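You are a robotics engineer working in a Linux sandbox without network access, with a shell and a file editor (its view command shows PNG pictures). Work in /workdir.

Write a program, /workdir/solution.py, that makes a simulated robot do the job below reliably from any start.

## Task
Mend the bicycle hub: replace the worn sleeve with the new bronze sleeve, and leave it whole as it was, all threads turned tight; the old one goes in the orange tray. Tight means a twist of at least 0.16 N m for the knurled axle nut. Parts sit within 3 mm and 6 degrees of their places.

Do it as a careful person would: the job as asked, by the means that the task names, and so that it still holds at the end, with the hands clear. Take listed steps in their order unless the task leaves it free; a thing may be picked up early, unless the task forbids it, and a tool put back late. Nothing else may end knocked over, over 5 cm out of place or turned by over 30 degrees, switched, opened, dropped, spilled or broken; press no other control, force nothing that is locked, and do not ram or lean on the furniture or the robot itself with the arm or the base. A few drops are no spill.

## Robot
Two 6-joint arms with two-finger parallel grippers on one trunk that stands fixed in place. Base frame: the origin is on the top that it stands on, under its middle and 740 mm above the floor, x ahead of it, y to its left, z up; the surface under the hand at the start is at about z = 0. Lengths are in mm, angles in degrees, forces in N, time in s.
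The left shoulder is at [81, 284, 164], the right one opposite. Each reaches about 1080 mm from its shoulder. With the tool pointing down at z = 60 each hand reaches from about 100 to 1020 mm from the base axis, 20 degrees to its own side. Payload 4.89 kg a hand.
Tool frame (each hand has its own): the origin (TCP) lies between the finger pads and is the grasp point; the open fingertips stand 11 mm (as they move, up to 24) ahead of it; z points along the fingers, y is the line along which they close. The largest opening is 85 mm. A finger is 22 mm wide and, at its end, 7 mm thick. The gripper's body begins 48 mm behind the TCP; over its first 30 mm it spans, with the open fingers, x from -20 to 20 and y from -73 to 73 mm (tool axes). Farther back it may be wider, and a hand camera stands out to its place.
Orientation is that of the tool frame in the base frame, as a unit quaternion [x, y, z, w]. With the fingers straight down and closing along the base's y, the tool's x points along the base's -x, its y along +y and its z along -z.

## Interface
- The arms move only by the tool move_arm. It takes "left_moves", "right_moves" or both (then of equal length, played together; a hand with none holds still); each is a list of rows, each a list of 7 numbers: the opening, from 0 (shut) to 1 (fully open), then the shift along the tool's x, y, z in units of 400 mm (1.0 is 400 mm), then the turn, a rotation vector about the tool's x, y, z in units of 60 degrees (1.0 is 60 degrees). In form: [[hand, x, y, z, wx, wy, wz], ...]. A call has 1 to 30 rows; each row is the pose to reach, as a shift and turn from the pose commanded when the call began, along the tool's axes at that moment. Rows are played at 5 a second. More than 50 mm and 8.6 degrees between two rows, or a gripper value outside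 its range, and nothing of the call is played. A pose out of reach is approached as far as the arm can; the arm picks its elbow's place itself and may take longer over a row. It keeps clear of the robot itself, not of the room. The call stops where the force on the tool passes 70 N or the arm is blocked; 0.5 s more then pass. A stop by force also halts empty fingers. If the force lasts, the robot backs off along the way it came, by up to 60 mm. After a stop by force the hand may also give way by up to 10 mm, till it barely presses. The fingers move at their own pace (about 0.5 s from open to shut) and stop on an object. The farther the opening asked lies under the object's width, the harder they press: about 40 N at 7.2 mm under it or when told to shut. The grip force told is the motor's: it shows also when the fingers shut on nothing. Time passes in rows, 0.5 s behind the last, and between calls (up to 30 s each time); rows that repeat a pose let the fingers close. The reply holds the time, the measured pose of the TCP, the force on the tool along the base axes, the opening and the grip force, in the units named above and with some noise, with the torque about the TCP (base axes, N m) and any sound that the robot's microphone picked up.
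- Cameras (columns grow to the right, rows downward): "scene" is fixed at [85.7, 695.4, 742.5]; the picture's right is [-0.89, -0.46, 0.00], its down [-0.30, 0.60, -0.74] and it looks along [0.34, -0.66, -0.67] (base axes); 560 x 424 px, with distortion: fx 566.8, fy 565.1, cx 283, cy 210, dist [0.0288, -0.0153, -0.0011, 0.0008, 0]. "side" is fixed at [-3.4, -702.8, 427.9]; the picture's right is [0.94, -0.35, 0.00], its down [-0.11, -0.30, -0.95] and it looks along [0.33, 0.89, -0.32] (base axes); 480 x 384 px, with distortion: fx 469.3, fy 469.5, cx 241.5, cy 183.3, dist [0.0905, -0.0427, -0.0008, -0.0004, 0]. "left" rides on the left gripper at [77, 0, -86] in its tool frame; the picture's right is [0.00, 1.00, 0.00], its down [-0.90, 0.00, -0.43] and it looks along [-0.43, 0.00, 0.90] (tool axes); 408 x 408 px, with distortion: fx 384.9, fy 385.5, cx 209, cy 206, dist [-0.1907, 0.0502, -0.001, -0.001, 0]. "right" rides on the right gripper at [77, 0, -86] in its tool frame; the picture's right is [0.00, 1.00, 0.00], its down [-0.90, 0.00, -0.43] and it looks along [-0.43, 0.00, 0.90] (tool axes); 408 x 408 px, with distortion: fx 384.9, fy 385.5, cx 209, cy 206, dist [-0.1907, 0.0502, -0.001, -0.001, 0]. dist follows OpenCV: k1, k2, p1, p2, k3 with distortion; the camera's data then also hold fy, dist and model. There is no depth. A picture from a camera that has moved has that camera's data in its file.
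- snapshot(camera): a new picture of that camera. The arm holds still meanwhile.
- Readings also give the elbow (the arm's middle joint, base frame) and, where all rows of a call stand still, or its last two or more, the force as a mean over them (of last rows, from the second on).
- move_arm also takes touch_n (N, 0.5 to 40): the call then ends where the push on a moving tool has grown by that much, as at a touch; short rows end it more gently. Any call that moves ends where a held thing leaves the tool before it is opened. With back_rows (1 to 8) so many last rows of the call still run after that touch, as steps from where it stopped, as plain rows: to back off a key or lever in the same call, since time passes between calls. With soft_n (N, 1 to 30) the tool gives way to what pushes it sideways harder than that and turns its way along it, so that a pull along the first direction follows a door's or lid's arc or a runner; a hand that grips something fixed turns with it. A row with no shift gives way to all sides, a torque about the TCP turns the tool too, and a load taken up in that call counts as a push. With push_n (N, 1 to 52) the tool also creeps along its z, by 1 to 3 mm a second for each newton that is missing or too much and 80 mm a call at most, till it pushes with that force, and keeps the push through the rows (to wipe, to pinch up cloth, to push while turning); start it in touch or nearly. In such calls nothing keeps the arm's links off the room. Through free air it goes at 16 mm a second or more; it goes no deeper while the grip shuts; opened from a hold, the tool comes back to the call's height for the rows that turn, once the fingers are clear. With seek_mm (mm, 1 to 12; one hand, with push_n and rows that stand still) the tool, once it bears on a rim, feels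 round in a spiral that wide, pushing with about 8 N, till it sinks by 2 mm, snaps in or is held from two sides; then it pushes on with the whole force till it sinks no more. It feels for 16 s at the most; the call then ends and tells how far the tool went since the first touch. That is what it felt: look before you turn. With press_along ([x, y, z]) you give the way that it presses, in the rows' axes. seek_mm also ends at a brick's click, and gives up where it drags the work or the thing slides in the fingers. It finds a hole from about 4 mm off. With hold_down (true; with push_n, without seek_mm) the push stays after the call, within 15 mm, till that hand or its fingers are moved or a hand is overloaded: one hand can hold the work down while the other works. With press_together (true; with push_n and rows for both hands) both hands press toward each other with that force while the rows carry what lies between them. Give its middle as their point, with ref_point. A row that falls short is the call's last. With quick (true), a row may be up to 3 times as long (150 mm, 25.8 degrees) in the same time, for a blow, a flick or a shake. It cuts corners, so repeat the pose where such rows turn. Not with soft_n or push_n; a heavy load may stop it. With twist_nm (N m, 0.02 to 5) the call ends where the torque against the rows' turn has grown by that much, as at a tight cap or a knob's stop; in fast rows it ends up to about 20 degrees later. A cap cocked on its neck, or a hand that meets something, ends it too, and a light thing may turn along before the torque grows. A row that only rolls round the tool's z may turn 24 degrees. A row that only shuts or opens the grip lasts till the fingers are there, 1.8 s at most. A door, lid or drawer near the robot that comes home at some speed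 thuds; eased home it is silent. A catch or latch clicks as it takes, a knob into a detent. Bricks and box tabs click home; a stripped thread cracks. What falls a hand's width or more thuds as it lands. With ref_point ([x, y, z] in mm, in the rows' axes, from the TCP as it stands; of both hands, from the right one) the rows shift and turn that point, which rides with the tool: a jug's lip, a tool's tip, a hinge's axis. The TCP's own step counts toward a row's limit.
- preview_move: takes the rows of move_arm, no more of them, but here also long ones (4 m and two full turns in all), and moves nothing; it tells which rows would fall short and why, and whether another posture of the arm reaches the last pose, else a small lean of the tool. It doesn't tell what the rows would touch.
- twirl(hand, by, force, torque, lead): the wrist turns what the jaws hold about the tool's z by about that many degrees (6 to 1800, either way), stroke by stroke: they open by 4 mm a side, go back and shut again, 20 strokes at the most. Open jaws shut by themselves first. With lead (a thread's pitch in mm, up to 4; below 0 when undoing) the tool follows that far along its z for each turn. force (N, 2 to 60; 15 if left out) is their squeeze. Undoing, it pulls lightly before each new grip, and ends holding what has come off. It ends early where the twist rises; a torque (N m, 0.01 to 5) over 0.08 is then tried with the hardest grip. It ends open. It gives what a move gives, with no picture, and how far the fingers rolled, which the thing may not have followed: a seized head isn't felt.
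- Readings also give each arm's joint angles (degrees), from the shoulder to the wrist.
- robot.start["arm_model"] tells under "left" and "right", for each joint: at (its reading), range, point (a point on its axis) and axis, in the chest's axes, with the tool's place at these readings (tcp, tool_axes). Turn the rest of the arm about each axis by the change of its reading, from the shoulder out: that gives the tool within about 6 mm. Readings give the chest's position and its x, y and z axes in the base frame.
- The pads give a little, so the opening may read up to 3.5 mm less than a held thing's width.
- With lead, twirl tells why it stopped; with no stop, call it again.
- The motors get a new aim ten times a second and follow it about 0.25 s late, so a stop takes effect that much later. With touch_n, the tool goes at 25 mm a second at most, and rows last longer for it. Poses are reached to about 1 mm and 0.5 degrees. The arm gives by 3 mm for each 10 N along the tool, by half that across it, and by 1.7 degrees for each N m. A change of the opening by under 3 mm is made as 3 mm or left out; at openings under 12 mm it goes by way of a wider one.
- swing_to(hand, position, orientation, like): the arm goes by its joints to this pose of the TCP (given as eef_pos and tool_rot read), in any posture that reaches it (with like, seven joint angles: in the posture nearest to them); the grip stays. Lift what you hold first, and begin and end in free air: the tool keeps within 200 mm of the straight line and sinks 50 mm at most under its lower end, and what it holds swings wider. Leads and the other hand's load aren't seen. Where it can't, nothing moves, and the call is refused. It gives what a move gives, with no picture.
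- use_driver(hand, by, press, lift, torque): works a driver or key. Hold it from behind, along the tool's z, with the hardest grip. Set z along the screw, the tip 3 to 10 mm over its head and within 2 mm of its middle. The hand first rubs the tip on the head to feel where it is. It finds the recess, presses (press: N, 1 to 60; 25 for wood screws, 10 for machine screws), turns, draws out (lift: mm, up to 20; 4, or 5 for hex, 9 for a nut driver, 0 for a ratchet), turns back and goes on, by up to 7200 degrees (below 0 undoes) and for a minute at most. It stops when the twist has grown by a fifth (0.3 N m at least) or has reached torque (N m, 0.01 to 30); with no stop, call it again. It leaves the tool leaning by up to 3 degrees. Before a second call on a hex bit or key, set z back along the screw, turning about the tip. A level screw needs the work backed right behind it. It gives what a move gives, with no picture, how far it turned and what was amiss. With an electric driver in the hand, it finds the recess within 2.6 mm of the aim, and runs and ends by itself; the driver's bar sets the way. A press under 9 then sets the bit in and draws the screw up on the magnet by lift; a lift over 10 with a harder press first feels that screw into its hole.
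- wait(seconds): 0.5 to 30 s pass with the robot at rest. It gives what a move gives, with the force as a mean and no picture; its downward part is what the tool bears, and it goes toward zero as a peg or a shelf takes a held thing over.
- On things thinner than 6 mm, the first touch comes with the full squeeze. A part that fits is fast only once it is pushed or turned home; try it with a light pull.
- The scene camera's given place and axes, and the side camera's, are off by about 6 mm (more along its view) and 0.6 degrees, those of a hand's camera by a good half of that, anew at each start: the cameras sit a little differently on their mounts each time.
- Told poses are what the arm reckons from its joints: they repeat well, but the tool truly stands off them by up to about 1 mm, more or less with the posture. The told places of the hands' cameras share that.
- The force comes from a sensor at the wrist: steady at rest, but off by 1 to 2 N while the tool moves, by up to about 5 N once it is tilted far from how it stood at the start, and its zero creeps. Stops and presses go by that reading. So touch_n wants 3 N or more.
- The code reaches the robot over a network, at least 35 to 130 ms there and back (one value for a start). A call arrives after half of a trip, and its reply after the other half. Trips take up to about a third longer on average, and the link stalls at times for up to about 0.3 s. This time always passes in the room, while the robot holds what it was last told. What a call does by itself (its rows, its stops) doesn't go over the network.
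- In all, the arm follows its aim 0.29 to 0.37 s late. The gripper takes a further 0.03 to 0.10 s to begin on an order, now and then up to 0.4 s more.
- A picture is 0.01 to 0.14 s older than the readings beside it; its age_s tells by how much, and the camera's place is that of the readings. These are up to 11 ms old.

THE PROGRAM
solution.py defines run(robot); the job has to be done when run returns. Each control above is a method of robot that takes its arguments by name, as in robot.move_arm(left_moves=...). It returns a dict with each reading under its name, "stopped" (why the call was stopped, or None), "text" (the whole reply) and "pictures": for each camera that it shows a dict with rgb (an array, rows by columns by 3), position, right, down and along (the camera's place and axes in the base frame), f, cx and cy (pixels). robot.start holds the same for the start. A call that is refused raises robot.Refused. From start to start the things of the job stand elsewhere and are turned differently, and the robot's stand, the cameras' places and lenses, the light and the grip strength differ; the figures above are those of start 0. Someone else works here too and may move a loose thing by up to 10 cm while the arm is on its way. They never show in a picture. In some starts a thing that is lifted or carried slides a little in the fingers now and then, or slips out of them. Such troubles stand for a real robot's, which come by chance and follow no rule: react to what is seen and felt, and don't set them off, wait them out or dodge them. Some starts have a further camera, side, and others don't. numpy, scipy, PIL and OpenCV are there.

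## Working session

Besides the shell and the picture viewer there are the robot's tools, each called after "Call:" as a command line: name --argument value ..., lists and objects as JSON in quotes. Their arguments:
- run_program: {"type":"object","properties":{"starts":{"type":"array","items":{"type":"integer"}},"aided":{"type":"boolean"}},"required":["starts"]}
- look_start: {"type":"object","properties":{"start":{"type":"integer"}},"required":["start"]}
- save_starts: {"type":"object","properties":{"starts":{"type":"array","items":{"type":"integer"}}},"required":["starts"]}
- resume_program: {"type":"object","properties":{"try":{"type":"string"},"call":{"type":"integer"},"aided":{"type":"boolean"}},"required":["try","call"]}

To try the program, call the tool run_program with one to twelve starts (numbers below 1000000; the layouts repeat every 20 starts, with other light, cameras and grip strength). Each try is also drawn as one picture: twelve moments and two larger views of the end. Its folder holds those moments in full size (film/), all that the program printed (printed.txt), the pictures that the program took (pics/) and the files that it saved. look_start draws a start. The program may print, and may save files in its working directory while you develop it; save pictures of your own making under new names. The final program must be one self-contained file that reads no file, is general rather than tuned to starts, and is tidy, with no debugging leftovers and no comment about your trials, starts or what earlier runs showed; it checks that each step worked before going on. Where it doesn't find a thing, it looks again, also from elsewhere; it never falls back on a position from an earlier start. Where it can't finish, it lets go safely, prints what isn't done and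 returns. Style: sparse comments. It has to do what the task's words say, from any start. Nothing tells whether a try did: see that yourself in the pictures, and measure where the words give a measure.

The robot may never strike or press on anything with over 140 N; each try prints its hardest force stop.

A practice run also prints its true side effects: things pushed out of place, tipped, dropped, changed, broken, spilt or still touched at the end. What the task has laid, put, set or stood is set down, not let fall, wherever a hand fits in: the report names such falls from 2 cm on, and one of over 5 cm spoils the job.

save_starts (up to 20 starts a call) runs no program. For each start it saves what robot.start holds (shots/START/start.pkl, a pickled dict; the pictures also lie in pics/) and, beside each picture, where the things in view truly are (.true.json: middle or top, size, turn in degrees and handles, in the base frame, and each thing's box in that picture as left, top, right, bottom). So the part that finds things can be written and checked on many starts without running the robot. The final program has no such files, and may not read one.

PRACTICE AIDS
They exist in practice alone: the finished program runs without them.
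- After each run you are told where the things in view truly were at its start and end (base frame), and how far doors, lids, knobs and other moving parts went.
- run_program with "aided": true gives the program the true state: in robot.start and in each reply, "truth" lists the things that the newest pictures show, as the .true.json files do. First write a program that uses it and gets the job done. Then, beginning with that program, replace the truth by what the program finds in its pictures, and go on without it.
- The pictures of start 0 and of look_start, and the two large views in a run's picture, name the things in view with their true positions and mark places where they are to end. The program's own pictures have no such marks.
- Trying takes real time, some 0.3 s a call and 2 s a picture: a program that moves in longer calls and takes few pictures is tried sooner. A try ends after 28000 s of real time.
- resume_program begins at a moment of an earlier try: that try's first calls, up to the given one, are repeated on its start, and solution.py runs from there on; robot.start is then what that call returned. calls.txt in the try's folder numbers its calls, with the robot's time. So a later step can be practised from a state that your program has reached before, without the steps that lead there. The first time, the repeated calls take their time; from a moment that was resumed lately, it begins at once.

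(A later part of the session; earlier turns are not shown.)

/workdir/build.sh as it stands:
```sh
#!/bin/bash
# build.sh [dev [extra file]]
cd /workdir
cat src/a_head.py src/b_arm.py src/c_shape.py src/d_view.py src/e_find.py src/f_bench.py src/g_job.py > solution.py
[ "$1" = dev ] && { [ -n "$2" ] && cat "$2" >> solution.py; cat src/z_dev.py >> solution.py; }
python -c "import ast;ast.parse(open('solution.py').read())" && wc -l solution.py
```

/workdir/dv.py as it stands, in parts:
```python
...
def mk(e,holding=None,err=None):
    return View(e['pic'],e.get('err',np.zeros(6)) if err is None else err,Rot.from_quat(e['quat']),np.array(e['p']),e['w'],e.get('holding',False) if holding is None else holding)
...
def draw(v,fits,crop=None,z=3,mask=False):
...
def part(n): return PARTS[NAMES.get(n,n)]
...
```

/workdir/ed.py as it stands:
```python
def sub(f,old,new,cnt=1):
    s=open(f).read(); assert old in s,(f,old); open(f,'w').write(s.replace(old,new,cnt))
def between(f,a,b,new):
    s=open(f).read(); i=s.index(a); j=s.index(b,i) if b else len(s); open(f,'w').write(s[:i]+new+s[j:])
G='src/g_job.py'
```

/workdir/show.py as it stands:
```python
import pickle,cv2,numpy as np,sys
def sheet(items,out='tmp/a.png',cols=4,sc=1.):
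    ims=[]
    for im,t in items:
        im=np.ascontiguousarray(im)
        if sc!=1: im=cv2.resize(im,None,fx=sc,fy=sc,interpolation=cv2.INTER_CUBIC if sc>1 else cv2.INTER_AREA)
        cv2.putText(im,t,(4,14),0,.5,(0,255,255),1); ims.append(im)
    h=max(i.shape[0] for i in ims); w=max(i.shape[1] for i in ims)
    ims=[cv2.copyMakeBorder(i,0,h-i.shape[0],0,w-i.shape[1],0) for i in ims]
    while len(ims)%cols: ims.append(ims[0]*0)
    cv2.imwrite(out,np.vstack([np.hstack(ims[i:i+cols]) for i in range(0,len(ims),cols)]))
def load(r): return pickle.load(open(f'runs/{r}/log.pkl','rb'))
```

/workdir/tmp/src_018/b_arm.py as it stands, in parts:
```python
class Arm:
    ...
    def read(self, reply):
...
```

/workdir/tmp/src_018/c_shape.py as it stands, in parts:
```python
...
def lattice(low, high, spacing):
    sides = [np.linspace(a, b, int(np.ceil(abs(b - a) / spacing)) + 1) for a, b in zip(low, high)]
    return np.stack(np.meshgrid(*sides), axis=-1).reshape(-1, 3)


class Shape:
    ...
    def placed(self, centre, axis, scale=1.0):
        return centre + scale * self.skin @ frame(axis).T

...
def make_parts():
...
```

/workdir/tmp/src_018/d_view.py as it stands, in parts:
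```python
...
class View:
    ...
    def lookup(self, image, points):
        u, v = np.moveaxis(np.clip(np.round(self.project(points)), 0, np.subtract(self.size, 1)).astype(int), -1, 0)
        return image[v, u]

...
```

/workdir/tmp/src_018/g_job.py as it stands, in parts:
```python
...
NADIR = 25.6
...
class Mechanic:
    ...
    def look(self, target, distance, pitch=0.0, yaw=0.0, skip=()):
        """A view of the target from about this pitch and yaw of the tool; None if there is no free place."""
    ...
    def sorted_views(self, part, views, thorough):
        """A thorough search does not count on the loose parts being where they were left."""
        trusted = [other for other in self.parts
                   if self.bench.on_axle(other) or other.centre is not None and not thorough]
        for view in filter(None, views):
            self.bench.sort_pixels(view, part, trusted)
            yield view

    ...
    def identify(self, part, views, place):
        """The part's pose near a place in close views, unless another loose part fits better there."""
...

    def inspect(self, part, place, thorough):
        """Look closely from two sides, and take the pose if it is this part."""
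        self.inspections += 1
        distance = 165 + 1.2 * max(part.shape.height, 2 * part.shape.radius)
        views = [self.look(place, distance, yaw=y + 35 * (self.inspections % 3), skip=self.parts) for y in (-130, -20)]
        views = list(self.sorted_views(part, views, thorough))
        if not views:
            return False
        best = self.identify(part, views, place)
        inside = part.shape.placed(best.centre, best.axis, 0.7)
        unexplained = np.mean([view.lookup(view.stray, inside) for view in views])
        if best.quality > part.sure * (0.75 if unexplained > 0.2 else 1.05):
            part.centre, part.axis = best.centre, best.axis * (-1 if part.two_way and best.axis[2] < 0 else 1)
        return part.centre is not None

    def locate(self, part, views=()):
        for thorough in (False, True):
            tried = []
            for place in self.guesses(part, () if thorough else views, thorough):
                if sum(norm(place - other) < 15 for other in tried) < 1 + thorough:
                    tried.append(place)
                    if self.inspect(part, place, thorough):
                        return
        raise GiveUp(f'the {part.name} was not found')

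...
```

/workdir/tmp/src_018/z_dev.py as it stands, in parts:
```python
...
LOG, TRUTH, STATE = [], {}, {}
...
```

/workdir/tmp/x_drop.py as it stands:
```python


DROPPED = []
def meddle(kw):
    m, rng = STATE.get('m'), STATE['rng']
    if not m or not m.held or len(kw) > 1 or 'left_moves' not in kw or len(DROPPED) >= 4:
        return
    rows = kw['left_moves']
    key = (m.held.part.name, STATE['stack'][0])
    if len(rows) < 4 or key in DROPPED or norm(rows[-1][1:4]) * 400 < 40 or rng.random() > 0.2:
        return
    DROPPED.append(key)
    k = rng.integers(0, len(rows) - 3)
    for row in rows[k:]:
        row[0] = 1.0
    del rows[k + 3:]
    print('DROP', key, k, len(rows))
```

View /workdir/tmp/a.png

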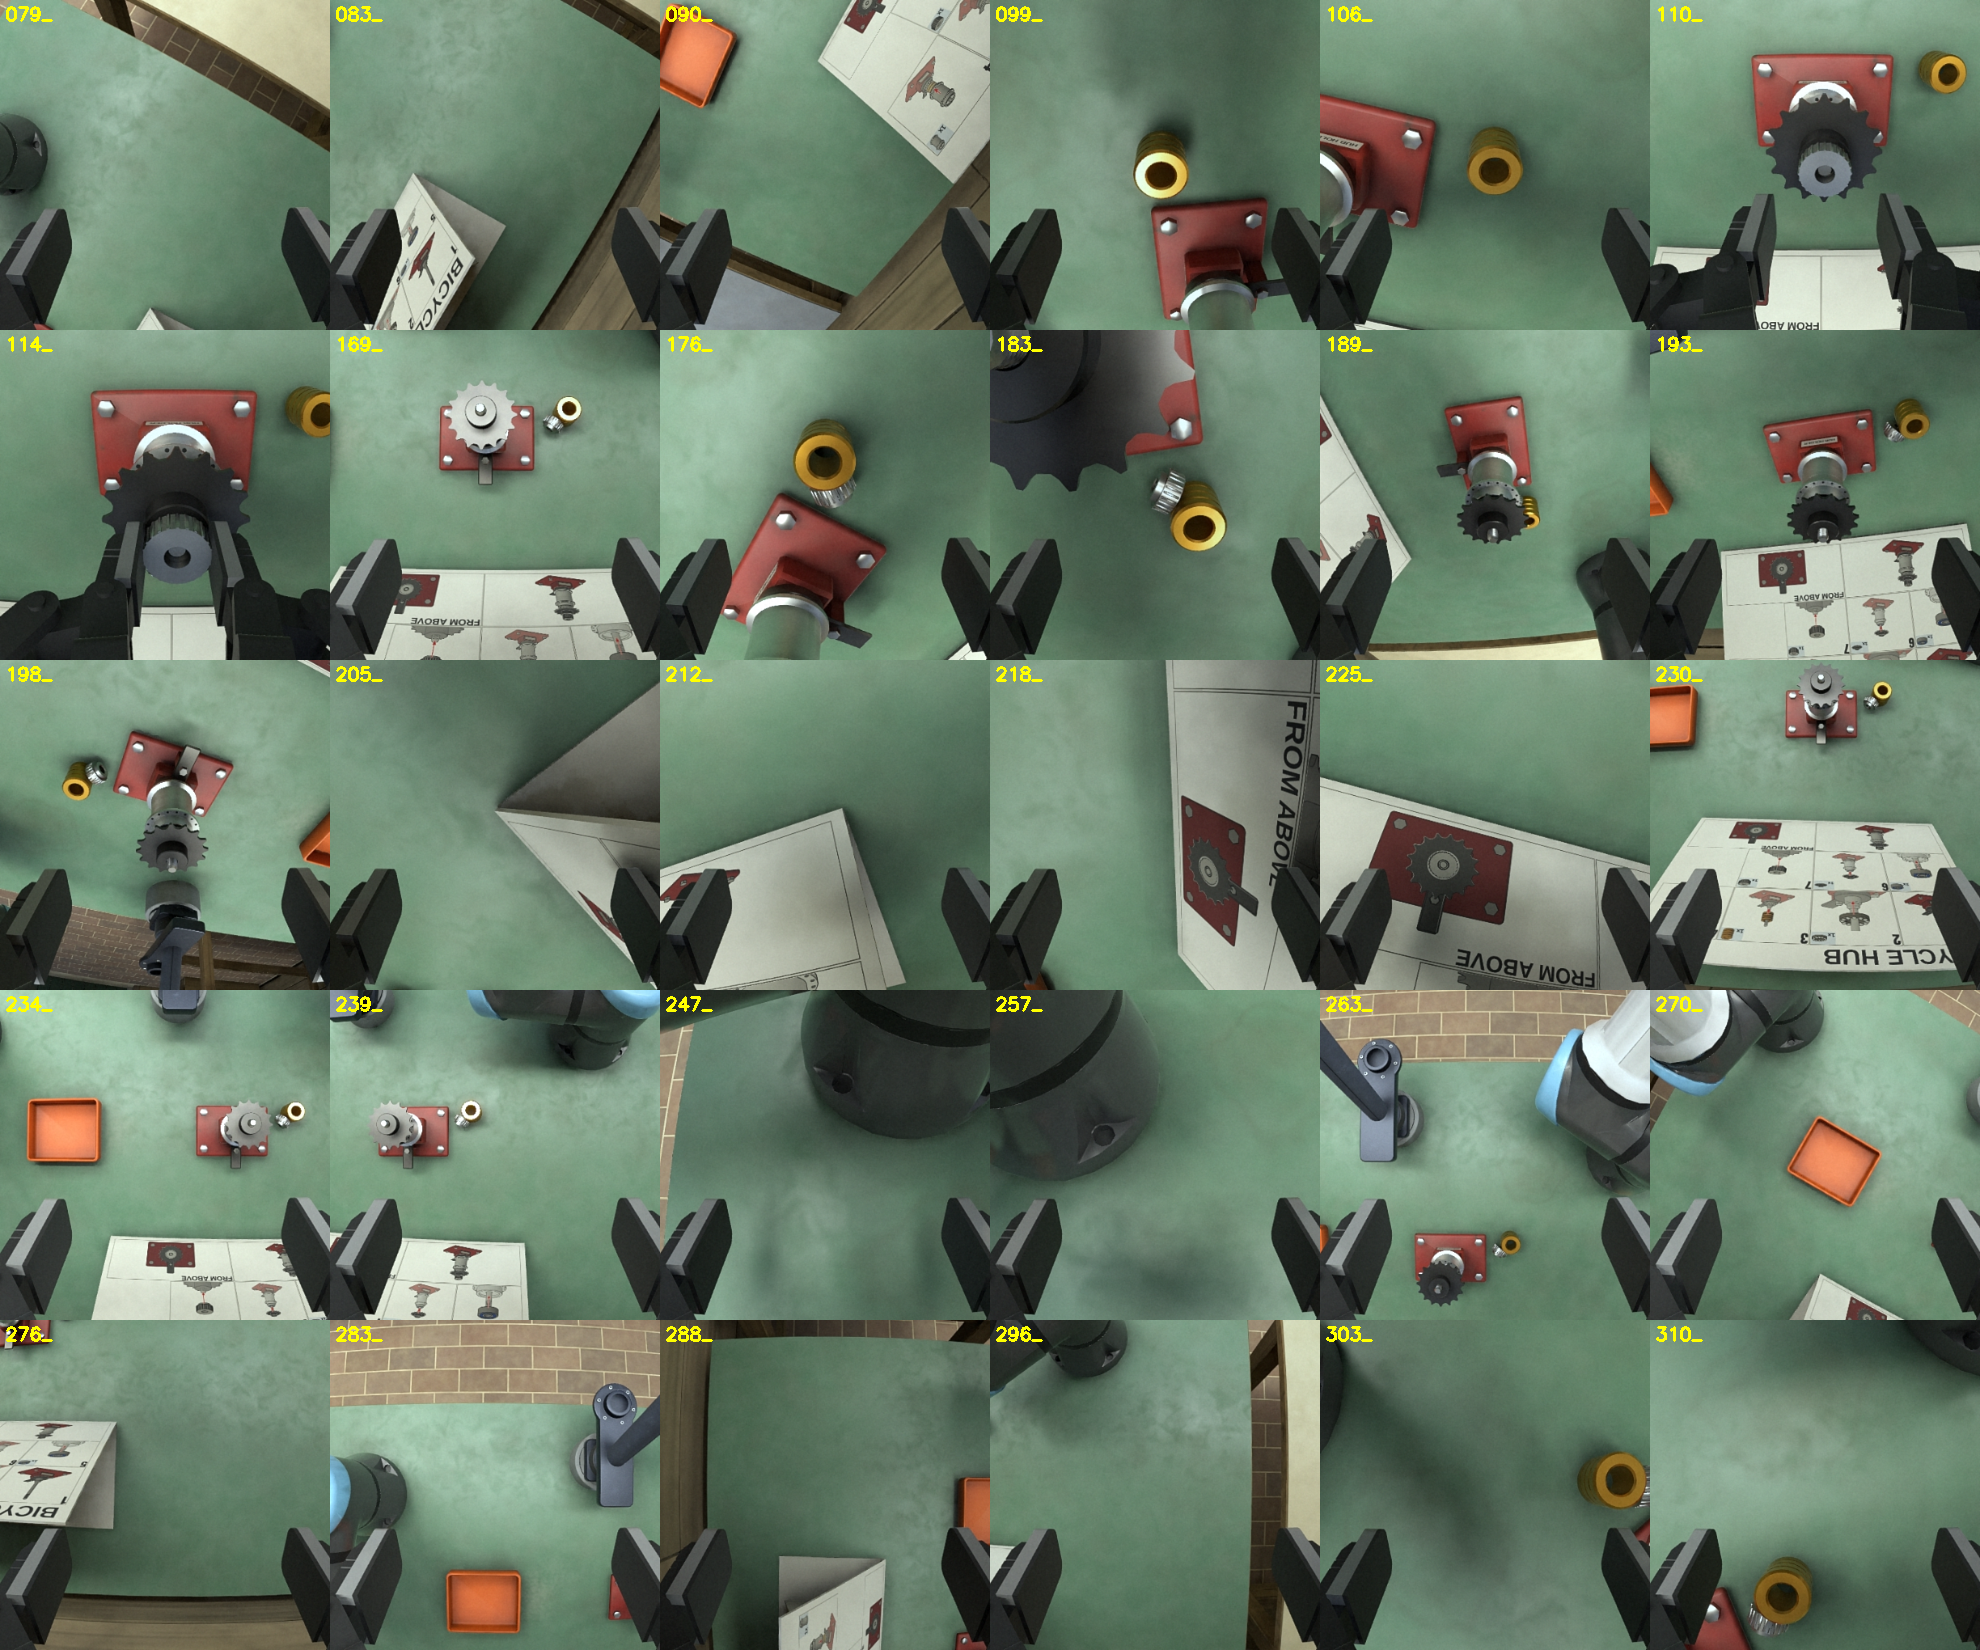

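```bash
cd /workdir; python - <<'E'
exec(open('ed.py').read())
between(G,"    def inspect(self, part, place, thorough):","    def locate(self",
'''    def inspect(self, part, place, thorough):
        """Look closely from two sides, and from more if something is there; take the pose if it is this part."""
        self.inspections += 1
        distance = 165 + 1.2 * max(part.shape.height, 2 * part.shape.radius)
        around, views = lattice(place - 12, place + 12, 3), []
        for sides in (((0, -130), (0, -20)), ((NADIR, 0), (0, 105))):
            looks = [self.look(place, distance, pitch, yaw + 35 * (self.inspections % 3), self.parts)
                     for pitch, yaw in sides]
            views += self.sorted_views(part, looks, thorough)
            views.sort(key=lambda view: -view.lookup(view.stray, around).mean())
            if not views:
                break
            best = self.identify(part, views[:2], place)
            inside = part.shape.placed(best.centre, best.axis, 0.7)
            unexplained = np.mean([view.lookup(view.stray, inside) for view in views[:2]])
            if best.quality > part.sure * (0.75 if unexplained > 0.2 else 1.05):
                part.centre, part.axis = best.centre, best.axis * (-1 if part.two_way and best.axis[2] < 0 else 1)
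                return True
            if views[0].lookup(views[0].stray, around).mean() < 0.1:
                break
        return False

''')
s=open('tmp/x_drop.py').read()
s=s.replace("    if not m or not m.held","    if TRUTH.get('hub leaflet',{}).get('centre',[0])[0]==528: return\n    if not m or not m.held")
open('tmp/x_drop8.py','w').write(s)
E
./build.sh dev tmp/x_drop8.py
```

```text
1750 solution.py
```

Call:
run_program --starts '[108,52,53,55,56,57,58,59,60,61,62,63]' --aided true

```text
start 108: the program ran to its end; ended at 610 s after 389 calls; force stops 0; side effects: none; picture: runs/019_start108/film.png
truly, at the start (base frame, mm): bronze sleeve middle [217.0, 204.0, 18.0], turned -118.0 degrees; hub shell middle [250.0, 97.0, 76.0], turned -90.0 degrees; sprocket middle [250.0, 97.0, 129.0], turned -90.0 degrees; knurled axle nut middle [250.0, 97.0, 147.0], turned -90.0 degrees; hub leaflet middle [528.0, 96.0, 133.0], turned -90.0 degrees; orange tray middle [250.0, -203.0, 15.0], turned -90.0 degrees
truly, at the end (base frame, mm): bronze sleeve middle [251.0, 97.0, 72.0], turned -120.0 degrees; hub shell middle [249.0, 97.0, 76.0], turned -90.0 degrees; sprocket middle [250.0, 97.0, 129.0], turned -90.0 degrees; knurled axle nut middle [250.0, 97.0, 147.0], turned 67.0 degrees; worn sleeve middle [251.0, -203.0, 22.0], turned -90.0 degrees; orange tray top [250.0, -203.0, 4.0], turned -90.0 degrees; orange tray middle [250.0, -203.0, 15.0], turned -90.0 degrees; puncture kit middle [170.0, -930.0, 8.0], turned -6.0 degrees
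The hub is mended and the worn sleeve is in the tray.
calls 389 t 610 cpu 43 pics 57

start 52: the program ran to its end; ended at 816 s after 497 calls; force stops 0; side effects: none; picture: runs/019_start52/film.png
truly, at the start (base frame, mm): bronze sleeve middle [196.0, 223.0, 18.0], turned 111.0 degrees; hub shell middle [200.0, 97.0, 76.0], turned -90.0 degrees; sprocket middle [200.0, 97.0, 129.0], turned -90.0 degrees; knurled axle nut middle [200.0, 97.0, 147.0], turned -90.0 degrees; orange tray top [235.0, -62.0, 4.0], turned 7.0 degrees; hub leaflet middle [499.0, 110.0, 133.0], turned -107.0 degrees
truly, at the end (base frame, mm): bronze sleeve middle [201.0, 97.0, 72.0], turned 2.0 degrees; hub shell middle [200.0, 97.0, 76.0], turned -90.0 degrees; sprocket middle [200.0, 97.0, 129.0], turned -90.0 degrees; knurled axle nut middle [200.0, 97.0, 147.0], turned 62.0 degrees; worn sleeve middle [238.0, -62.0, 22.0], turned -150.0 degrees; orange tray top [235.0, -62.0, 4.0], turned 7.0 degrees; orange tray middle [235.0, -62.0, 15.0], turned 7.0 degrees; hub leaflet middle [499.0, 110.0, 133.0], turned -107.0 degrees; puncture kit middle [120.0, -930.0, 8.0], turned -6.0 degrees; valve box middle [250.0, -930.0, 8.0], turned 5.0 degrees
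DROP ('hub shell', 'take_off') 0 3
the hub shell slipped out of the fingers; trying again
the hub shell slipped out of the fingers; trying again
DROP ('worn sleeve', 'discard') 0 3
the worn sleeve slipped out of the fingers; trying again
DROP ('bronze sleeve', 'slide_on') 0 3
the bronze sleeve slipped out of the fingers; trying again
DROP ('hub shell', 'slide_on') 0 3
the hub shell slipped out of the fingers; trying again
The hub is mended and the worn sleeve is in the tray.
calls 497 t 816 cpu 78 pics 72

start 53: the program ran to its end; ended at 1033 s after 607 calls; force stops 0; side effects: none; picture: runs/019_start53/film.png
truly, at the start (base frame, mm): bronze sleeve middle [266.0, 89.0, 18.0], turned 124.0 degrees; hub shell middle [150.0, 47.0, 76.0], turned -90.0 degrees; sprocket middle [150.0, 47.0, 129.0], turned -90.0 degrees; knurled axle nut middle [150.0, 47.0, 147.0], turned -90.0 degrees; orange tray top [90.0, -154.0, 4.0], turned -104.0 degrees; hub leaflet middle [511.0, -18.0, 133.0], turned -102.0 degrees
truly, at the end (base frame, mm): bronze sleeve middle [149.0, 48.0, 72.0], turned 121.0 degrees; hub shell middle [150.0, 47.0, 76.0], turned -64.0 degrees; sprocket middle [149.0, 47.0, 129.0], turned -90.0 degrees; knurled axle nut middle [150.0, 47.0, 147.0], turned 24.0 degrees; worn sleeve middle [92.0, -152.0, 22.0], turned -134.0 degrees; orange tray top [90.0, -154.0, 4.0], turned -104.0 degrees; orange tray middle [90.0, -154.0, 15.0], turned -104.0 degrees; puncture kit middle [70.0, -980.0, 8.0], turned -6.0 degrees; valve box middle [200.0, -980.0, 8.0], turned 5.0 degrees
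DROP ('bearing', 'take_off') 7 10
the bearing slipped out of the fingers; trying again
DROP ('hub shell', 'take_off') 3 6
the hub shell slipped out of the fingers; trying again
DROP ('worn sleeve', 'discard') 2 5
the worn sleeve slipped out of the fingers; trying again
DROP ('hub shell', 'slide_on') 9 12
the hub shell slipped out of the fingers; trying again
The hub is mended and the worn sleeve is in the tray.
calls 607 t 1032 cpu 276 pics 88

start 55: the program ran to its end; ended at 1039 s after 643 calls; force stops 0; side effects: none; picture: runs/019_start55/film.png
truly, at the start (base frame, mm): bronze sleeve middle [165.0, 170.0, 18.0], turned -33.0 degrees; hub shell middle [250.0, 147.0, 76.0], turned -90.0 degrees; sprocket middle [250.0, 147.0, 129.0], turned -90.0 degrees; knurled axle nut middle [250.0, 147.0, 147.0], turned -90.0 degrees; orange tray top [250.0, -153.0, 4.0], turned -90.0 degrees; hub leaflet middle [535.0, 175.0, 133.0], turned -101.0 degrees
truly, at the end (base frame, mm): bronze sleeve middle [251.0, 146.0, 72.0], turned -30.0 degrees; hub shell middle [250.0, 146.0, 76.0], turned -90.0 degrees; sprocket middle [251.0, 146.0, 129.0], turned -90.0 degrees; knurled axle nut middle [250.0, 147.0, 147.0], turned 98.0 degrees; worn sleeve middle [252.0, -154.0, 22.0], turned -90.0 degrees; orange tray top [250.0, -153.0, 4.0], turned -90.0 degrees; orange tray middle [250.0, -153.0, 15.0], turned -90.0 degrees; puncture kit middle [170.0, -880.0, 8.0], turned -6.0 degrees
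DROP ('bearing', 'take_off') 4 7
the bearing slipped out of the fingers; trying again
DROP ('hub shell', 'take_off') 1 4
the hub shell slipped out of the fingers; trying again
DROP ('worn sleeve', 'discard') 2 5
the worn sleeve slipped out of the fingers; trying again
DROP ('bearing', 'slide_on') 2 5
the bearing slipped out of the fingers; trying again
the axle nut slipped out of the fingers; trying again
The hub is mended and the worn sleeve is in the tray.
calls 643 t 1038 cpu 137 pics 94

start 56: the program ran to its end; ended at 818 s after 517 calls; force stops 0; side effects: none; picture: runs/019_start56/film.png
truly, at the start (base frame, mm): bronze sleeve middle [169.0, 20.0, 18.0], turned -96.0 degrees; hub shell middle [250.0, 147.0, 76.0], turned -90.0 degrees; sprocket middle [250.0, 147.0, 129.0], turned -90.0 degrees; knurled axle nut middle [250.0, 147.0, 147.0], turned -90.0 degrees; orange tray top [250.0, -153.0, 4.0], turned -90.0 degrees; hub leaflet middle [521.0, 266.0, 133.0], turned -86.0 degrees
truly, at the end (base frame, mm): hub shell middle [250.0, 147.0, 76.0], turned -90.0 degrees; sprocket middle [251.0, 147.0, 129.0], turned -90.0 degrees; knurled axle nut middle [250.0, 147.0, 147.0], turned 33.0 degrees; worn sleeve middle [252.0, -151.0, 22.0], turned -149.0 degrees; orange tray top [250.0, -153.0, 4.0], turned -90.0 degrees; orange tray middle [250.0, -153.0, 15.0], turned -90.0 degrees; puncture kit middle [170.0, -880.0, 8.0], turned -6.0 degrees
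DROP ('axle nut', 'take_off') 0 3
the axle nut slipped out of the fingers; trying again
DROP ('bearing', 'take_off') 2 5
the bearing slipped out of the fingers; trying again
DROP ('worn sleeve', 'discard') 10 13
the worn sleeve slipped out of the fingers; trying again
DROP ('sprocket', 'slide_on') 3 6
the sprocket slipped out of the fingers; trying again
The hub is mended and the worn sleeve is in the tray.
calls 517 t 818 cpu 107 pics 76

start 57: the program ran to its end; ended at 1082 s after 622 calls; force stops 0; side effects: none; picture: runs/019_start57/film.png
truly, at the start (base frame, mm): bronze sleeve middle [228.0, -24.0, 18.0], turned -84.0 degrees; hub shell middle [250.0, 147.0, 76.0], turned -90.0 degrees; sprocket middle [250.0, 147.0, 129.0], turned -90.0 degrees; knurled axle nut middle [250.0, 147.0, 147.0], turned -90.0 degrees; orange tray top [250.0, -153.0, 4.0], turned -90.0 degrees; hub leaflet middle [597.0, 177.0, 133.0], turned -80.0 degrees; orange tray middle [250.0, -153.0, 15.0], turned -90.0 degrees
truly, at the end (base frame, mm): bronze sleeve middle [250.0, 147.0, 72.0], turned -31.0 degrees; hub shell middle [249.0, 147.0, 76.0], turned -166.0 degrees; sprocket middle [250.0, 147.0, 129.0], turned -90.0 degrees; knurled axle nut middle [250.0, 147.0, 147.0], turned 53.0 degrees; worn sleeve middle [252.0, -153.0, 22.0], turned 165.0 degrees; orange tray top [250.0, -153.0, 4.0], turned -90.0 degrees; orange tray middle [250.0, -153.0, 15.0], turned -90.0 degrees; puncture kit middle [170.0, -880.0, 8.0], turned -6.0 degrees
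DROP ('worn sleeve', 'discard') 6 9
the worn sleeve slipped out of the fingers; trying again
the worn sleeve slipped out of the fingers; trying again
DROP ('bronze sleeve', 'slide_on') 10 13
the bronze sleeve slipped out of the fingers; trying again
DROP ('hub shell', 'slide_on') 6 9
the hub shell slipped out of the fingers; trying again
DROP ('sprocket', 'slide_on') 0 3
the sprocket slipped out of the fingers; trying again
The hub is mended and the worn sleeve is in the tray.
calls 622 t 1082 cpu 218 pics 91

start 58: the program ran to its end; ended at 540 s after 329 calls; force stops 0; side effects: none; picture: runs/019_start58/film.png
truly, at the start (base frame, mm): bronze sleeve middle [361.0, 116.0, 18.0], turned -169.0 degrees; hub shell middle [250.0, 147.0, 76.0], turned -90.0 degrees; sprocket middle [250.0, 147.0, 129.0], turned -90.0 degrees; knurled axle nut middle [250.0, 147.0, 147.0], turned -90.0 degrees; orange tray top [250.0, -153.0, 4.0], turned -90.0 degrees; hub leaflet middle [583.0, 89.0, 133.0], turned -81.0 degrees; orange tray middle [250.0, -153.0, 15.0], turned -90.0 degrees
truly, at the end (base frame, mm): bronze sleeve middle [250.0, 146.0, 72.0], turned 178.0 degrees; hub shell middle [250.0, 146.0, 76.0], turned -90.0 degrees; sprocket middle [250.0, 147.0, 129.0], turned -90.0 degrees; knurled axle nut middle [250.0, 147.0, 147.0], turned 62.0 degrees; worn sleeve middle [252.0, -154.0, 22.0], turned -90.0 degrees; orange tray top [250.0, -153.0, 4.0], turned -90.0 degrees; orange tray middle [250.0, -153.0, 15.0], turned -90.0 degrees; puncture kit middle [170.0, -880.0, 8.0], turned -6.0 degrees
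The hub is mended and the worn sleeve is in the tray.
calls 329 t 540 cpu 33 pics 45

start 59: the program ran to its end; ended at 1350 s after 996 calls; force stops 0; side effects: coaster sleeve on the floor; picture: runs/019_start59/film.png
truly, at the start (base frame, mm): bronze sleeve middle [96.0, 21.0, 18.0], turned -170.0 degrees; hub shell middle [250.0, 147.0, 76.0], turned -90.0 degrees; sealed bearing middle [250.0, 147.0, 113.0], turned -90.0 degrees; sprocket middle [250.0, 147.0, 129.0], turned -90.0 degrees; knurled axle nut middle [250.0, 147.0, 147.0], turned -90.0 degrees; orange tray top [250.0, -153.0, 4.0], turned -90.0 degrees; hub leaflet middle [492.0, 209.0, 133.0], turned -72.0 degrees; orange tray middle [250.0, -153.0, 15.0], turned -90.0 degrees
truly, at the end (base frame, mm): 
DROP ('bearing', 'take_off') 2 5
the bearing slipped out of the fingers; trying again
DROP ('hub shell', 'take_off') 9 12
the hub shell slipped out of the fingers; trying again
DROP ('bronze sleeve', 'slide_on') 0 3
the bronze sleeve slipped out of the fingers; trying again
Stopped: the bronze sleeve was not found. Not done: fit the bronze sleeve; fit the hub shell; fit the bearing; fit the sprocket; screw the axle nut on tight; pu
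calls 996 t 1350 cpu 261 pics 140

start 60: the program ran to its end; ended at 952 s after 579 calls; force stops 0; side effects: none; picture: runs/019_start60/film.png
truly, at the start (base frame, mm): bronze sleeve middle [200.0, 27.0, 18.0], turned -47.0 degrees; hub shell middle [250.0, 147.0, 76.0], turned -90.0 degrees; sprocket middle [250.0, 147.0, 129.0], turned -90.0 degrees; knurled axle nut middle [250.0, 147.0, 147.0], turned -90.0 degrees; orange tray top [250.0, -153.0, 4.0], turned -90.0 degrees; hub leaflet middle [487.0, 104.0, 133.0], turned -74.0 degrees
truly, at the end (base frame, mm): bronze sleeve middle [250.0, 148.0, 72.0], turned -48.0 degrees; hub shell middle [250.0, 147.0, 76.0], turned -30.0 degrees; sprocket middle [249.0, 147.0, 129.0], turned -90.0 degrees; knurled axle nut middle [250.0, 147.0, 147.0], turned -108.0 degrees; worn sleeve middle [250.0, -151.0, 22.0], turned -90.0 degrees; orange tray top [250.0, -153.0, 4.0], turned -90.0 degrees; orange tray middle [250.0, -153.0, 15.0], turned -90.0 degrees; hub leaflet middle [487.0, 104.0, 133.0], turned -74.0 degrees; puncture kit middle [170.0, -880.0, 8.0], turned -6.0 degrees
DROP ('axle nut', 'take_off') 3 6
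the axle nut slipped out of the fingers; trying again
DROP ('hub shell', 'take_off') 3 6
the hub shell slipped out of the fingers; trying again
DROP ('bearing', 'slide_on') 3 6
the bearing slipped out of the fingers; trying again
The hub is mended and the worn sleeve is in the tray.
calls 579 t 952 cpu 83 pics 80

start 61: the program ran to its end; ended at 864 s after 517 calls; force stops 0; side effects: coaster nut on the floor; picture: runs/019_start61/film.png
truly, at the start (base frame, mm): bronze sleeve middle [350.0, 138.0, 18.0], turned -20.0 degrees; hub shell middle [250.0, 147.0, 76.0], turned -90.0 degrees; sprocket middle [250.0, 147.0, 129.0], turned -90.0 degrees; knurled axle nut middle [250.0, 147.0, 147.0], turned -90.0 degrees; orange tray top [250.0, -153.0, 4.0], turned -90.0 degrees; hub leaflet middle [557.0, 232.0, 133.0], turned -81.0 degrees
truly, at the end (base frame, mm): bronze sleeve middle [350.0, 138.0, 18.0], turned -20.0 degrees; hub shell middle [250.0, 147.0, 76.0], turned -90.0 degrees; sprocket middle [250.0, 147.0, 129.0], turned -90.0 degrees; knurled axle nut middle [210.0, 927.0, -726.0], turned 24.0 degrees; orange tray top [250.0, -153.0, 4.0], turned -90.0 degrees; orange tray middle [250.0, -153.0, 15.0], turned -90.0 degrees; puncture kit middle [170.0, -880.0, 8.0], turned -6.0 degrees
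DROP ('axle nut', 'take_off') 5 8
the axle nut slipped out of the fingers; trying again
Stopped: the axle nut was not found. Not done: take off the axle nut; take off the sprocket; take off the bearing; take off the hub shell; put the worn sleeve i
calls 517 t 864 cpu 152 pics 78

start 62: the program ran to its end; ended at 686 s after 410 calls; force stops 0; side effects: none; picture: runs/019_start62/film.png
truly, at the start (base frame, mm): bronze sleeve middle [392.0, -74.0, 18.0], turned 154.0 degrees; hub shell middle [300.0, 47.0, 76.0], turned -90.0 degrees; sprocket middle [300.0, 47.0, 129.0], turned -90.0 degrees; knurled axle nut middle [300.0, 47.0, 147.0], turned -90.0 degrees; orange tray top [298.0, -199.0, 4.0], turned 17.0 degrees; hub leaflet middle [652.0, -5.0, 133.0], turned -98.0 degrees; orange tray middle [298.0, -199.0, 15.0], turned 17.0 degrees
truly, at the end (base frame, mm): ball ring middle [300.0, 47.0, 47.0], turned -90.0 degrees; bronze sleeve middle [299.0, 47.0, 72.0], turned 150.0 degrees; hub shell middle [199.0, -73.0, 34.0], turned -90.0 degrees; sealed bearing middle [292.0, 183.0, 6.0], turned -90.0 degrees; sprocket middle [168.0, 119.0, 10.0], turned -90.0 degrees; knurled axle nut middle [417.0, 87.0, 8.0], turned 179.0 degrees; worn sleeve middle [298.0, -200.0, 22.0], turned -135.0 degrees; orange tray top [298.0, -199.0, 4.0], turned 17.0 degrees; orange tray middle [298.0, -199.0, 15.0], turned 17.0 degrees; puncture kit middle [220.0, -980.0, 8.0], turned -6.0 degrees
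Stopped: the hub shell could not be picked up. Not done: fit the hub shell; fit the bearing; fit the sprocket; screw the axle nut on tight; put the worn sleeve 
calls 410 t 686 cpu 101 pics 67

start 63: the program ran to its end; ended at 920 s after 549 calls; force stops 0; side effects: none; picture: runs/019_start63/film.png
truly, at the start (base frame, mm): bronze sleeve middle [462.0, -5.0, 18.0], turned -7.0 degrees; hub shell middle [300.0, 97.0, 76.0], turned -90.0 degrees; sprocket middle [300.0, 97.0, 129.0], turned -90.0 degrees; knurled axle nut middle [300.0, 97.0, 147.0], turned -90.0 degrees; orange tray top [300.0, -203.0, 4.0], turned -90.0 degrees; hub leaflet middle [684.0, 77.0, 133.0], turned -95.0 degrees; orange tray middle [300.0, -203.0, 15.0], turned -90.0 degrees
truly, at the end (base frame, mm): bronze sleeve middle [301.0, 97.0, 72.0], turned -4.0 degrees; hub shell middle [301.0, 97.0, 76.0], turned -90.0 degrees; sprocket middle [300.0, 98.0, 129.0], turned -158.0 degrees; knurled axle nut middle [300.0, 97.0, 147.0], turned 15.0 degrees; worn sleeve middle [301.0, -202.0, 22.0], turned -90.0 degrees; orange tray top [300.0, -203.0, 4.0], turned -90.0 degrees; orange tray middle [300.0, -203.0, 15.0], turned -90.0 degrees; puncture kit middle [220.0, -930.0, 8.0], turned -6.0 degrees
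DROP ('axle nut', 'take_off') 5 8
the axle nut slipped out of the fingers; trying again
DROP ('hub shell', 'slide_on') 0 3
the hub shell slipped out of the fingers; trying again
DROP ('sprocket', 'slide_on') 6 9
the sprocket slipped out of the fingers; trying again
The hub is mended and the worn sleeve is in the tray.
calls 549 t 920 cpu 86 pics 76
```

```bash
cd /workdir; n=$(grep -n "> slide_on \[<hub shell" runs/019_start62/log.txt | head -1 | cut -d: -f1); tail -n +$n runs/019_start62/log.txt | head -90 | cut -c1-210 | grep -v "look\b"
```

```text
> slide_on [<hub shell [199.  -74.2  34. ] [0.0, 0.0, 1.0]>]
 > bring_over_axle [<hub shell [199.  -74.2  34. ] [0.0, 0.0, 1.0]>]
  > fetch [<hub shell [199.  -74.2  34. ] [0.0, 0.0, 1.0]>]
   > pick [<hub shell [199.  -74.2  34. ] [0.0, 0.0, 1.0]>]
    > plan_grip [<hub shell [199.  -74.2  34. ] [0.0, 0.0, 1.0]>]
    < plan_grip = [H(hub shell w42.0 off[ 0.   0.  46.5] ax[-0.0, -0.0, -1.0] a0), [199.  -74.2  80.5], R(0 [ 0. -0.  0.])] cpu 0.1 
    #226 t386 l n2  p[300.6  46.7 183.6] R(-0 [ 0. -0.  0.]) q6 40 w49.9 F[ 0.   0.2 -0.5] T-0.01  
    #227 t388 l n9  p[198.8 -73.5 183.6] R(-0 [ 0. -0.  0.]) q6 59 w58.0 F[ 0.7  0.4 -0.4] T0.01  
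    #228 t391 l n6 {'touch_n': 10} p[198.9 -74.  125.7] R(-0 [ 0. -0.  0.]) q6 59 w58.0 F[0.4 0.9 0. ] T0.02  
    > confirm [<hub shell [199.  -74.2  34. ] [0.0, 0.0, 1.0]>]
     #229 PIC 30
        truth hub shell [199.0, -73.0, 34.0] tilt 0 [0.0, 68.0]
     S(373 q0.53 [200.9 -74.1  34. ] [0.0, 0.0, 1.0])
     S(433 q0.58 [198.9 -74.5  34. ] [0.0, 0.0, -1.0])
    < confirm = None cpu 0.5 
   < pick = None cpu 0.6 
   > pick [<hub shell None [0.0, 0.0, 1.0]>]
    > locate [<hub shell None [0.0, 0.0, 1.0]>]
      #232 t395 l n10  p[198.7 -73.3 319.3] R(-0 [ 0. -0.  0.]) q6 59 w58.0 F[-0.1  0.5 -0.4] T0.01  
      #233 t396 l n4  p[231.  -73.7 319.7] R(-0 [-0. 26.  0.]) q6 44 w84.7 F[-0.1  0.4 -0.1] T0.02  
      #234 PIC 31
         truth hub shell [199.0, -73.0, 34.0] tilt 0 [0.0, 68.0]
     > candidates [<hub shell None [0.0, 0.0, 1.0]>, view, False]
     < candidates = [[199.6 -74.5  15. ]] cpu 0.1 
     > inspect [<hub shell None [0.0, 0.0, 1.0]>, [199.6 -74.5  15. ], False]
       #237 t401 l n19  p[218.5 -51.2 319.1] R(-130 [ 0.  0. -0.]) q6 -74 w84.7 F[ 0.3 -0.3  0. ] T0.01  
       #238 t403 l n6  p[218.2 -51.4 209.8] R(-130 [ 0.  0. -0.]) q6 -74 w84.7 F[0.4 0.2 0.4] T0.02  
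       #239 t406 l n6 {'touch_n': 10} p[218.4 -51.5 151.9] R(-130 [ 0.  0. -0.]) q6 -74 w84.7 F[-0.2  0.   0.2] T0.02  
       #240 PIC 32
          truth hub shell [199.0, -73.0, 34.0] tilt 0 [0.0, 68.0]
       #243 t410 l n14  p[171.4 -63.8 151.1] R(-20 [ 0.  0. -0.]) q6 41 w84.7 F[ 0.7  0.3 -0.4] T0.01  
       #244 PIC 33
          truth hub shell [199.0, -73.0, 34.0] tilt 0 [0.0, 68.0]
      > identify [<hub shell None [0.0, 0.0, 1.0]>, [view, view], [199.6 -74.5  15. ]]
       > resting_poses [<hub shell None [0.0, 0.0, 1.0]>, [view, view], [199.6 -74.5  15. ], 30, 1.20]
       < resting_poses = [S(460 q0.62 [198.8 -74.3  34. ] [0.0, 0.0, -1.0]), S(376 q0.53 [198.8 -74.6  34. ] [0.0, 0.0, 1.0]), S(197 q0.28 [199.5 -72.5  27.9] [-0.91, 0.41, 0.0]), S(118 q0.16 [191.6 -79.7  27.9
       > resting_poses [<axle nut [417.   85.8   7.5] [0.0, 0.0, 1.0]>, [view, view], [198.8 -74.3  34. ], 8, 1.20]
       < resting_poses = [] cpu 0.5 
       > resting_poses [<sprocket [167.9 117.8  10. ] [0.0, 0.0, 1.0]>, [view, view], [198.8 -74.3  34. ], 8, 1.20]
       < resting_poses = [] cpu 0.1 
       > resting_poses [<bearing [292.4 181.8   6. ] [0.0, 0.0, 1.0]>, [view, view], [198.8 -74.3  34. ], 8, 1.20]
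       < resting_poses = [] cpu 0.4 
       > resting_poses [<worn sleeve [ 297.6 -200.5   22. ] [0.0, 0.0, 1.0]>, [view, view], [198.8 -74.3  34. ], 8, 1.20]
       < resting_poses = [] cpu 0.5 
      < identify = S(460 q0.62 [198.8 -74.3  34. ] [0.0, 0.0, -1.0]) cpu 6.5 
     < inspect = True cpu 6.8 ['<hub shell [198.8 -74.3  34. ] [0.0, 0.0, -1.0]>']
    < locate = None cpu 7.0 ['<hub shell [198.8 -74.3  34. ] [0.0, 0.0, -1.0]>']
    > plan_grip [<hub shell [198.8 -74.3  34. ] [0.0, 0.0, -1.0]>]
    < plan_grip = [H(hub shell w44.0 off[ 3.1  0.  11.5] ax[-0.819, 0.0, 0.574] a-125), [210.  -74.3  38.1], R(0 [-0. 55.  0.])] cpu 0.1 
    #247 t420 l n10  p[246.9 -73.9 151.8] R(0 [-0. 55.  0.]) q6 26 w60.0 F[-2.7  1.  -0.7] T0.13  
    #248 t424 l n9 {'touch_n': 10} p[246.9 -73.9  64.3] R(0 [-0. 55.  0.]) q6 26 w60.0 F[-1.8  1.3 -0.3] T0.2  
    > confirm [<hub shell [198.8 -74.3  34. ] [0.0, 0.0, -1.0]>]
     #249 PIC 34
        truth hub shell [199.0, -73.0, 34.0] tilt 0 [0.0, 68.0]
     S(373 q0.49 [204.5 -74.2  34. ] [0.0, 0.0, -1.0])
     S(530 q0.75 [202.9 -74.   34. ] [0.0, 0.0, 1.0])
    < confirm = None cpu 0.5 
   < pick = None cpu 7.6 
   > pick [<hub shell None [0.0, 0.0, -1.0]>]
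    > locate [<hub shell None [0.0, 0.0, -1.0]>]
      #252 t428 l n13  p[246.6 -74.1 319.5] R(0 [-0. 55.  0.]) q6 26 w60.0 F[-2.   1.5 -0.3] T0.17  
      #253 t430 l n4  p[230.7 -73.6 319.7] R(0 [ 0. 26. -0.]) q6 44 w84.7 F[-0.1  0.5  0.3] T0.02  
      #254 PIC 35
         truth hub shell [199.0, -73.0, 34.0] tilt 0 [0.0, 68.0]
     > candidates [<hub shell None [0.0, 0.0, -1.0]>, view, False]
     < candidates = [[199.  -74.9  15. ]] cpu 0.1 
     > inspect [<hub shell None [0.0, 0.0, -1.0]>, [199.  -74.9  15. ], False]
       #257 t434 l n15  p[201.2 -44.8 319.1] R(-95 [ 0.  0. -0.]) q6 -38 w84.7 F[0.2 0.4 0. ] T0.02  
       #258 t436 l n6  p[201.3 -45.  210.4] R(-95 [ 0.  0. -0.]) q6 -38 w84.7 F[-0.1  0.5  0.7] T0.03  
       #259 t439 l n6 {'touch_n': 10} p[201.6 -45.1 151.4] R(-95 [ 0.  0. -0.]) q6 -38 w84.7 F[0.4 0.4 0.7] T0.0  
       #260 PIC 36
          truth hub shell [199.0, -73.0, 34.0] tilt 0 [0.0, 68.0]
       #263 t442 l n14  p[170.3 -82.2 151.3] R(15 [ 0. -0.  0.]) q6 78 w84.7 F[0.5 0.8 0.5] T0.02  
       #264 PIC 37
          truth hub shell [199.0, -73.0, 34.0] tilt 0 [0.0, 68.0]
      > identify [<hub shell None [0.0, 0.0, -1.0]>, [view, view], [199.  -74.9  15. ]]
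       > resting_poses [<hub shell None [0.0, 0.0, -1.0]>, [view, view], [199.  -74.9  15. ], 30, 1.20]
       < resting_poses = [S(481 q0.65 [198.4 -74.2  34. ] [0.0, 0.0, -1.0]), S(395 q0.56 [199.1 -74.8  34. ] [0.0, 0.0, 1.0]), S(120 q0.17 [201.1 -74.2  27.9] [-0.01, 1.0, 0.0])] cpu 4.1 
```

```bash
cd /workdir; export OMP_NUM_THREADS=1 OPENBLAS_NUM_THREADS=1; rm -f tmp/a.png; cat > tmp/q3.py <<'E'
exec(open('dv.py').read())
r='019_start62'; L=load(r); sh=make_parts()[3].shape
rows=[]
for k in (30,32,33):
    e=L[k]; v=mk(e); c=np.array([198.9,-74.3,34])
    rows.append(np.hstack([draw(v,[(None,c,Z)],crop=280,z=4),draw(v,[(sh,c,Z)],crop=280,z=4),draw(v,[(sh,c,-Z)],crop=280,z=4)]))
cv2.imwrite('tmp/a.png',np.vstack(rows))
E
python tmp/q3.py
```

```text
(no output)
```

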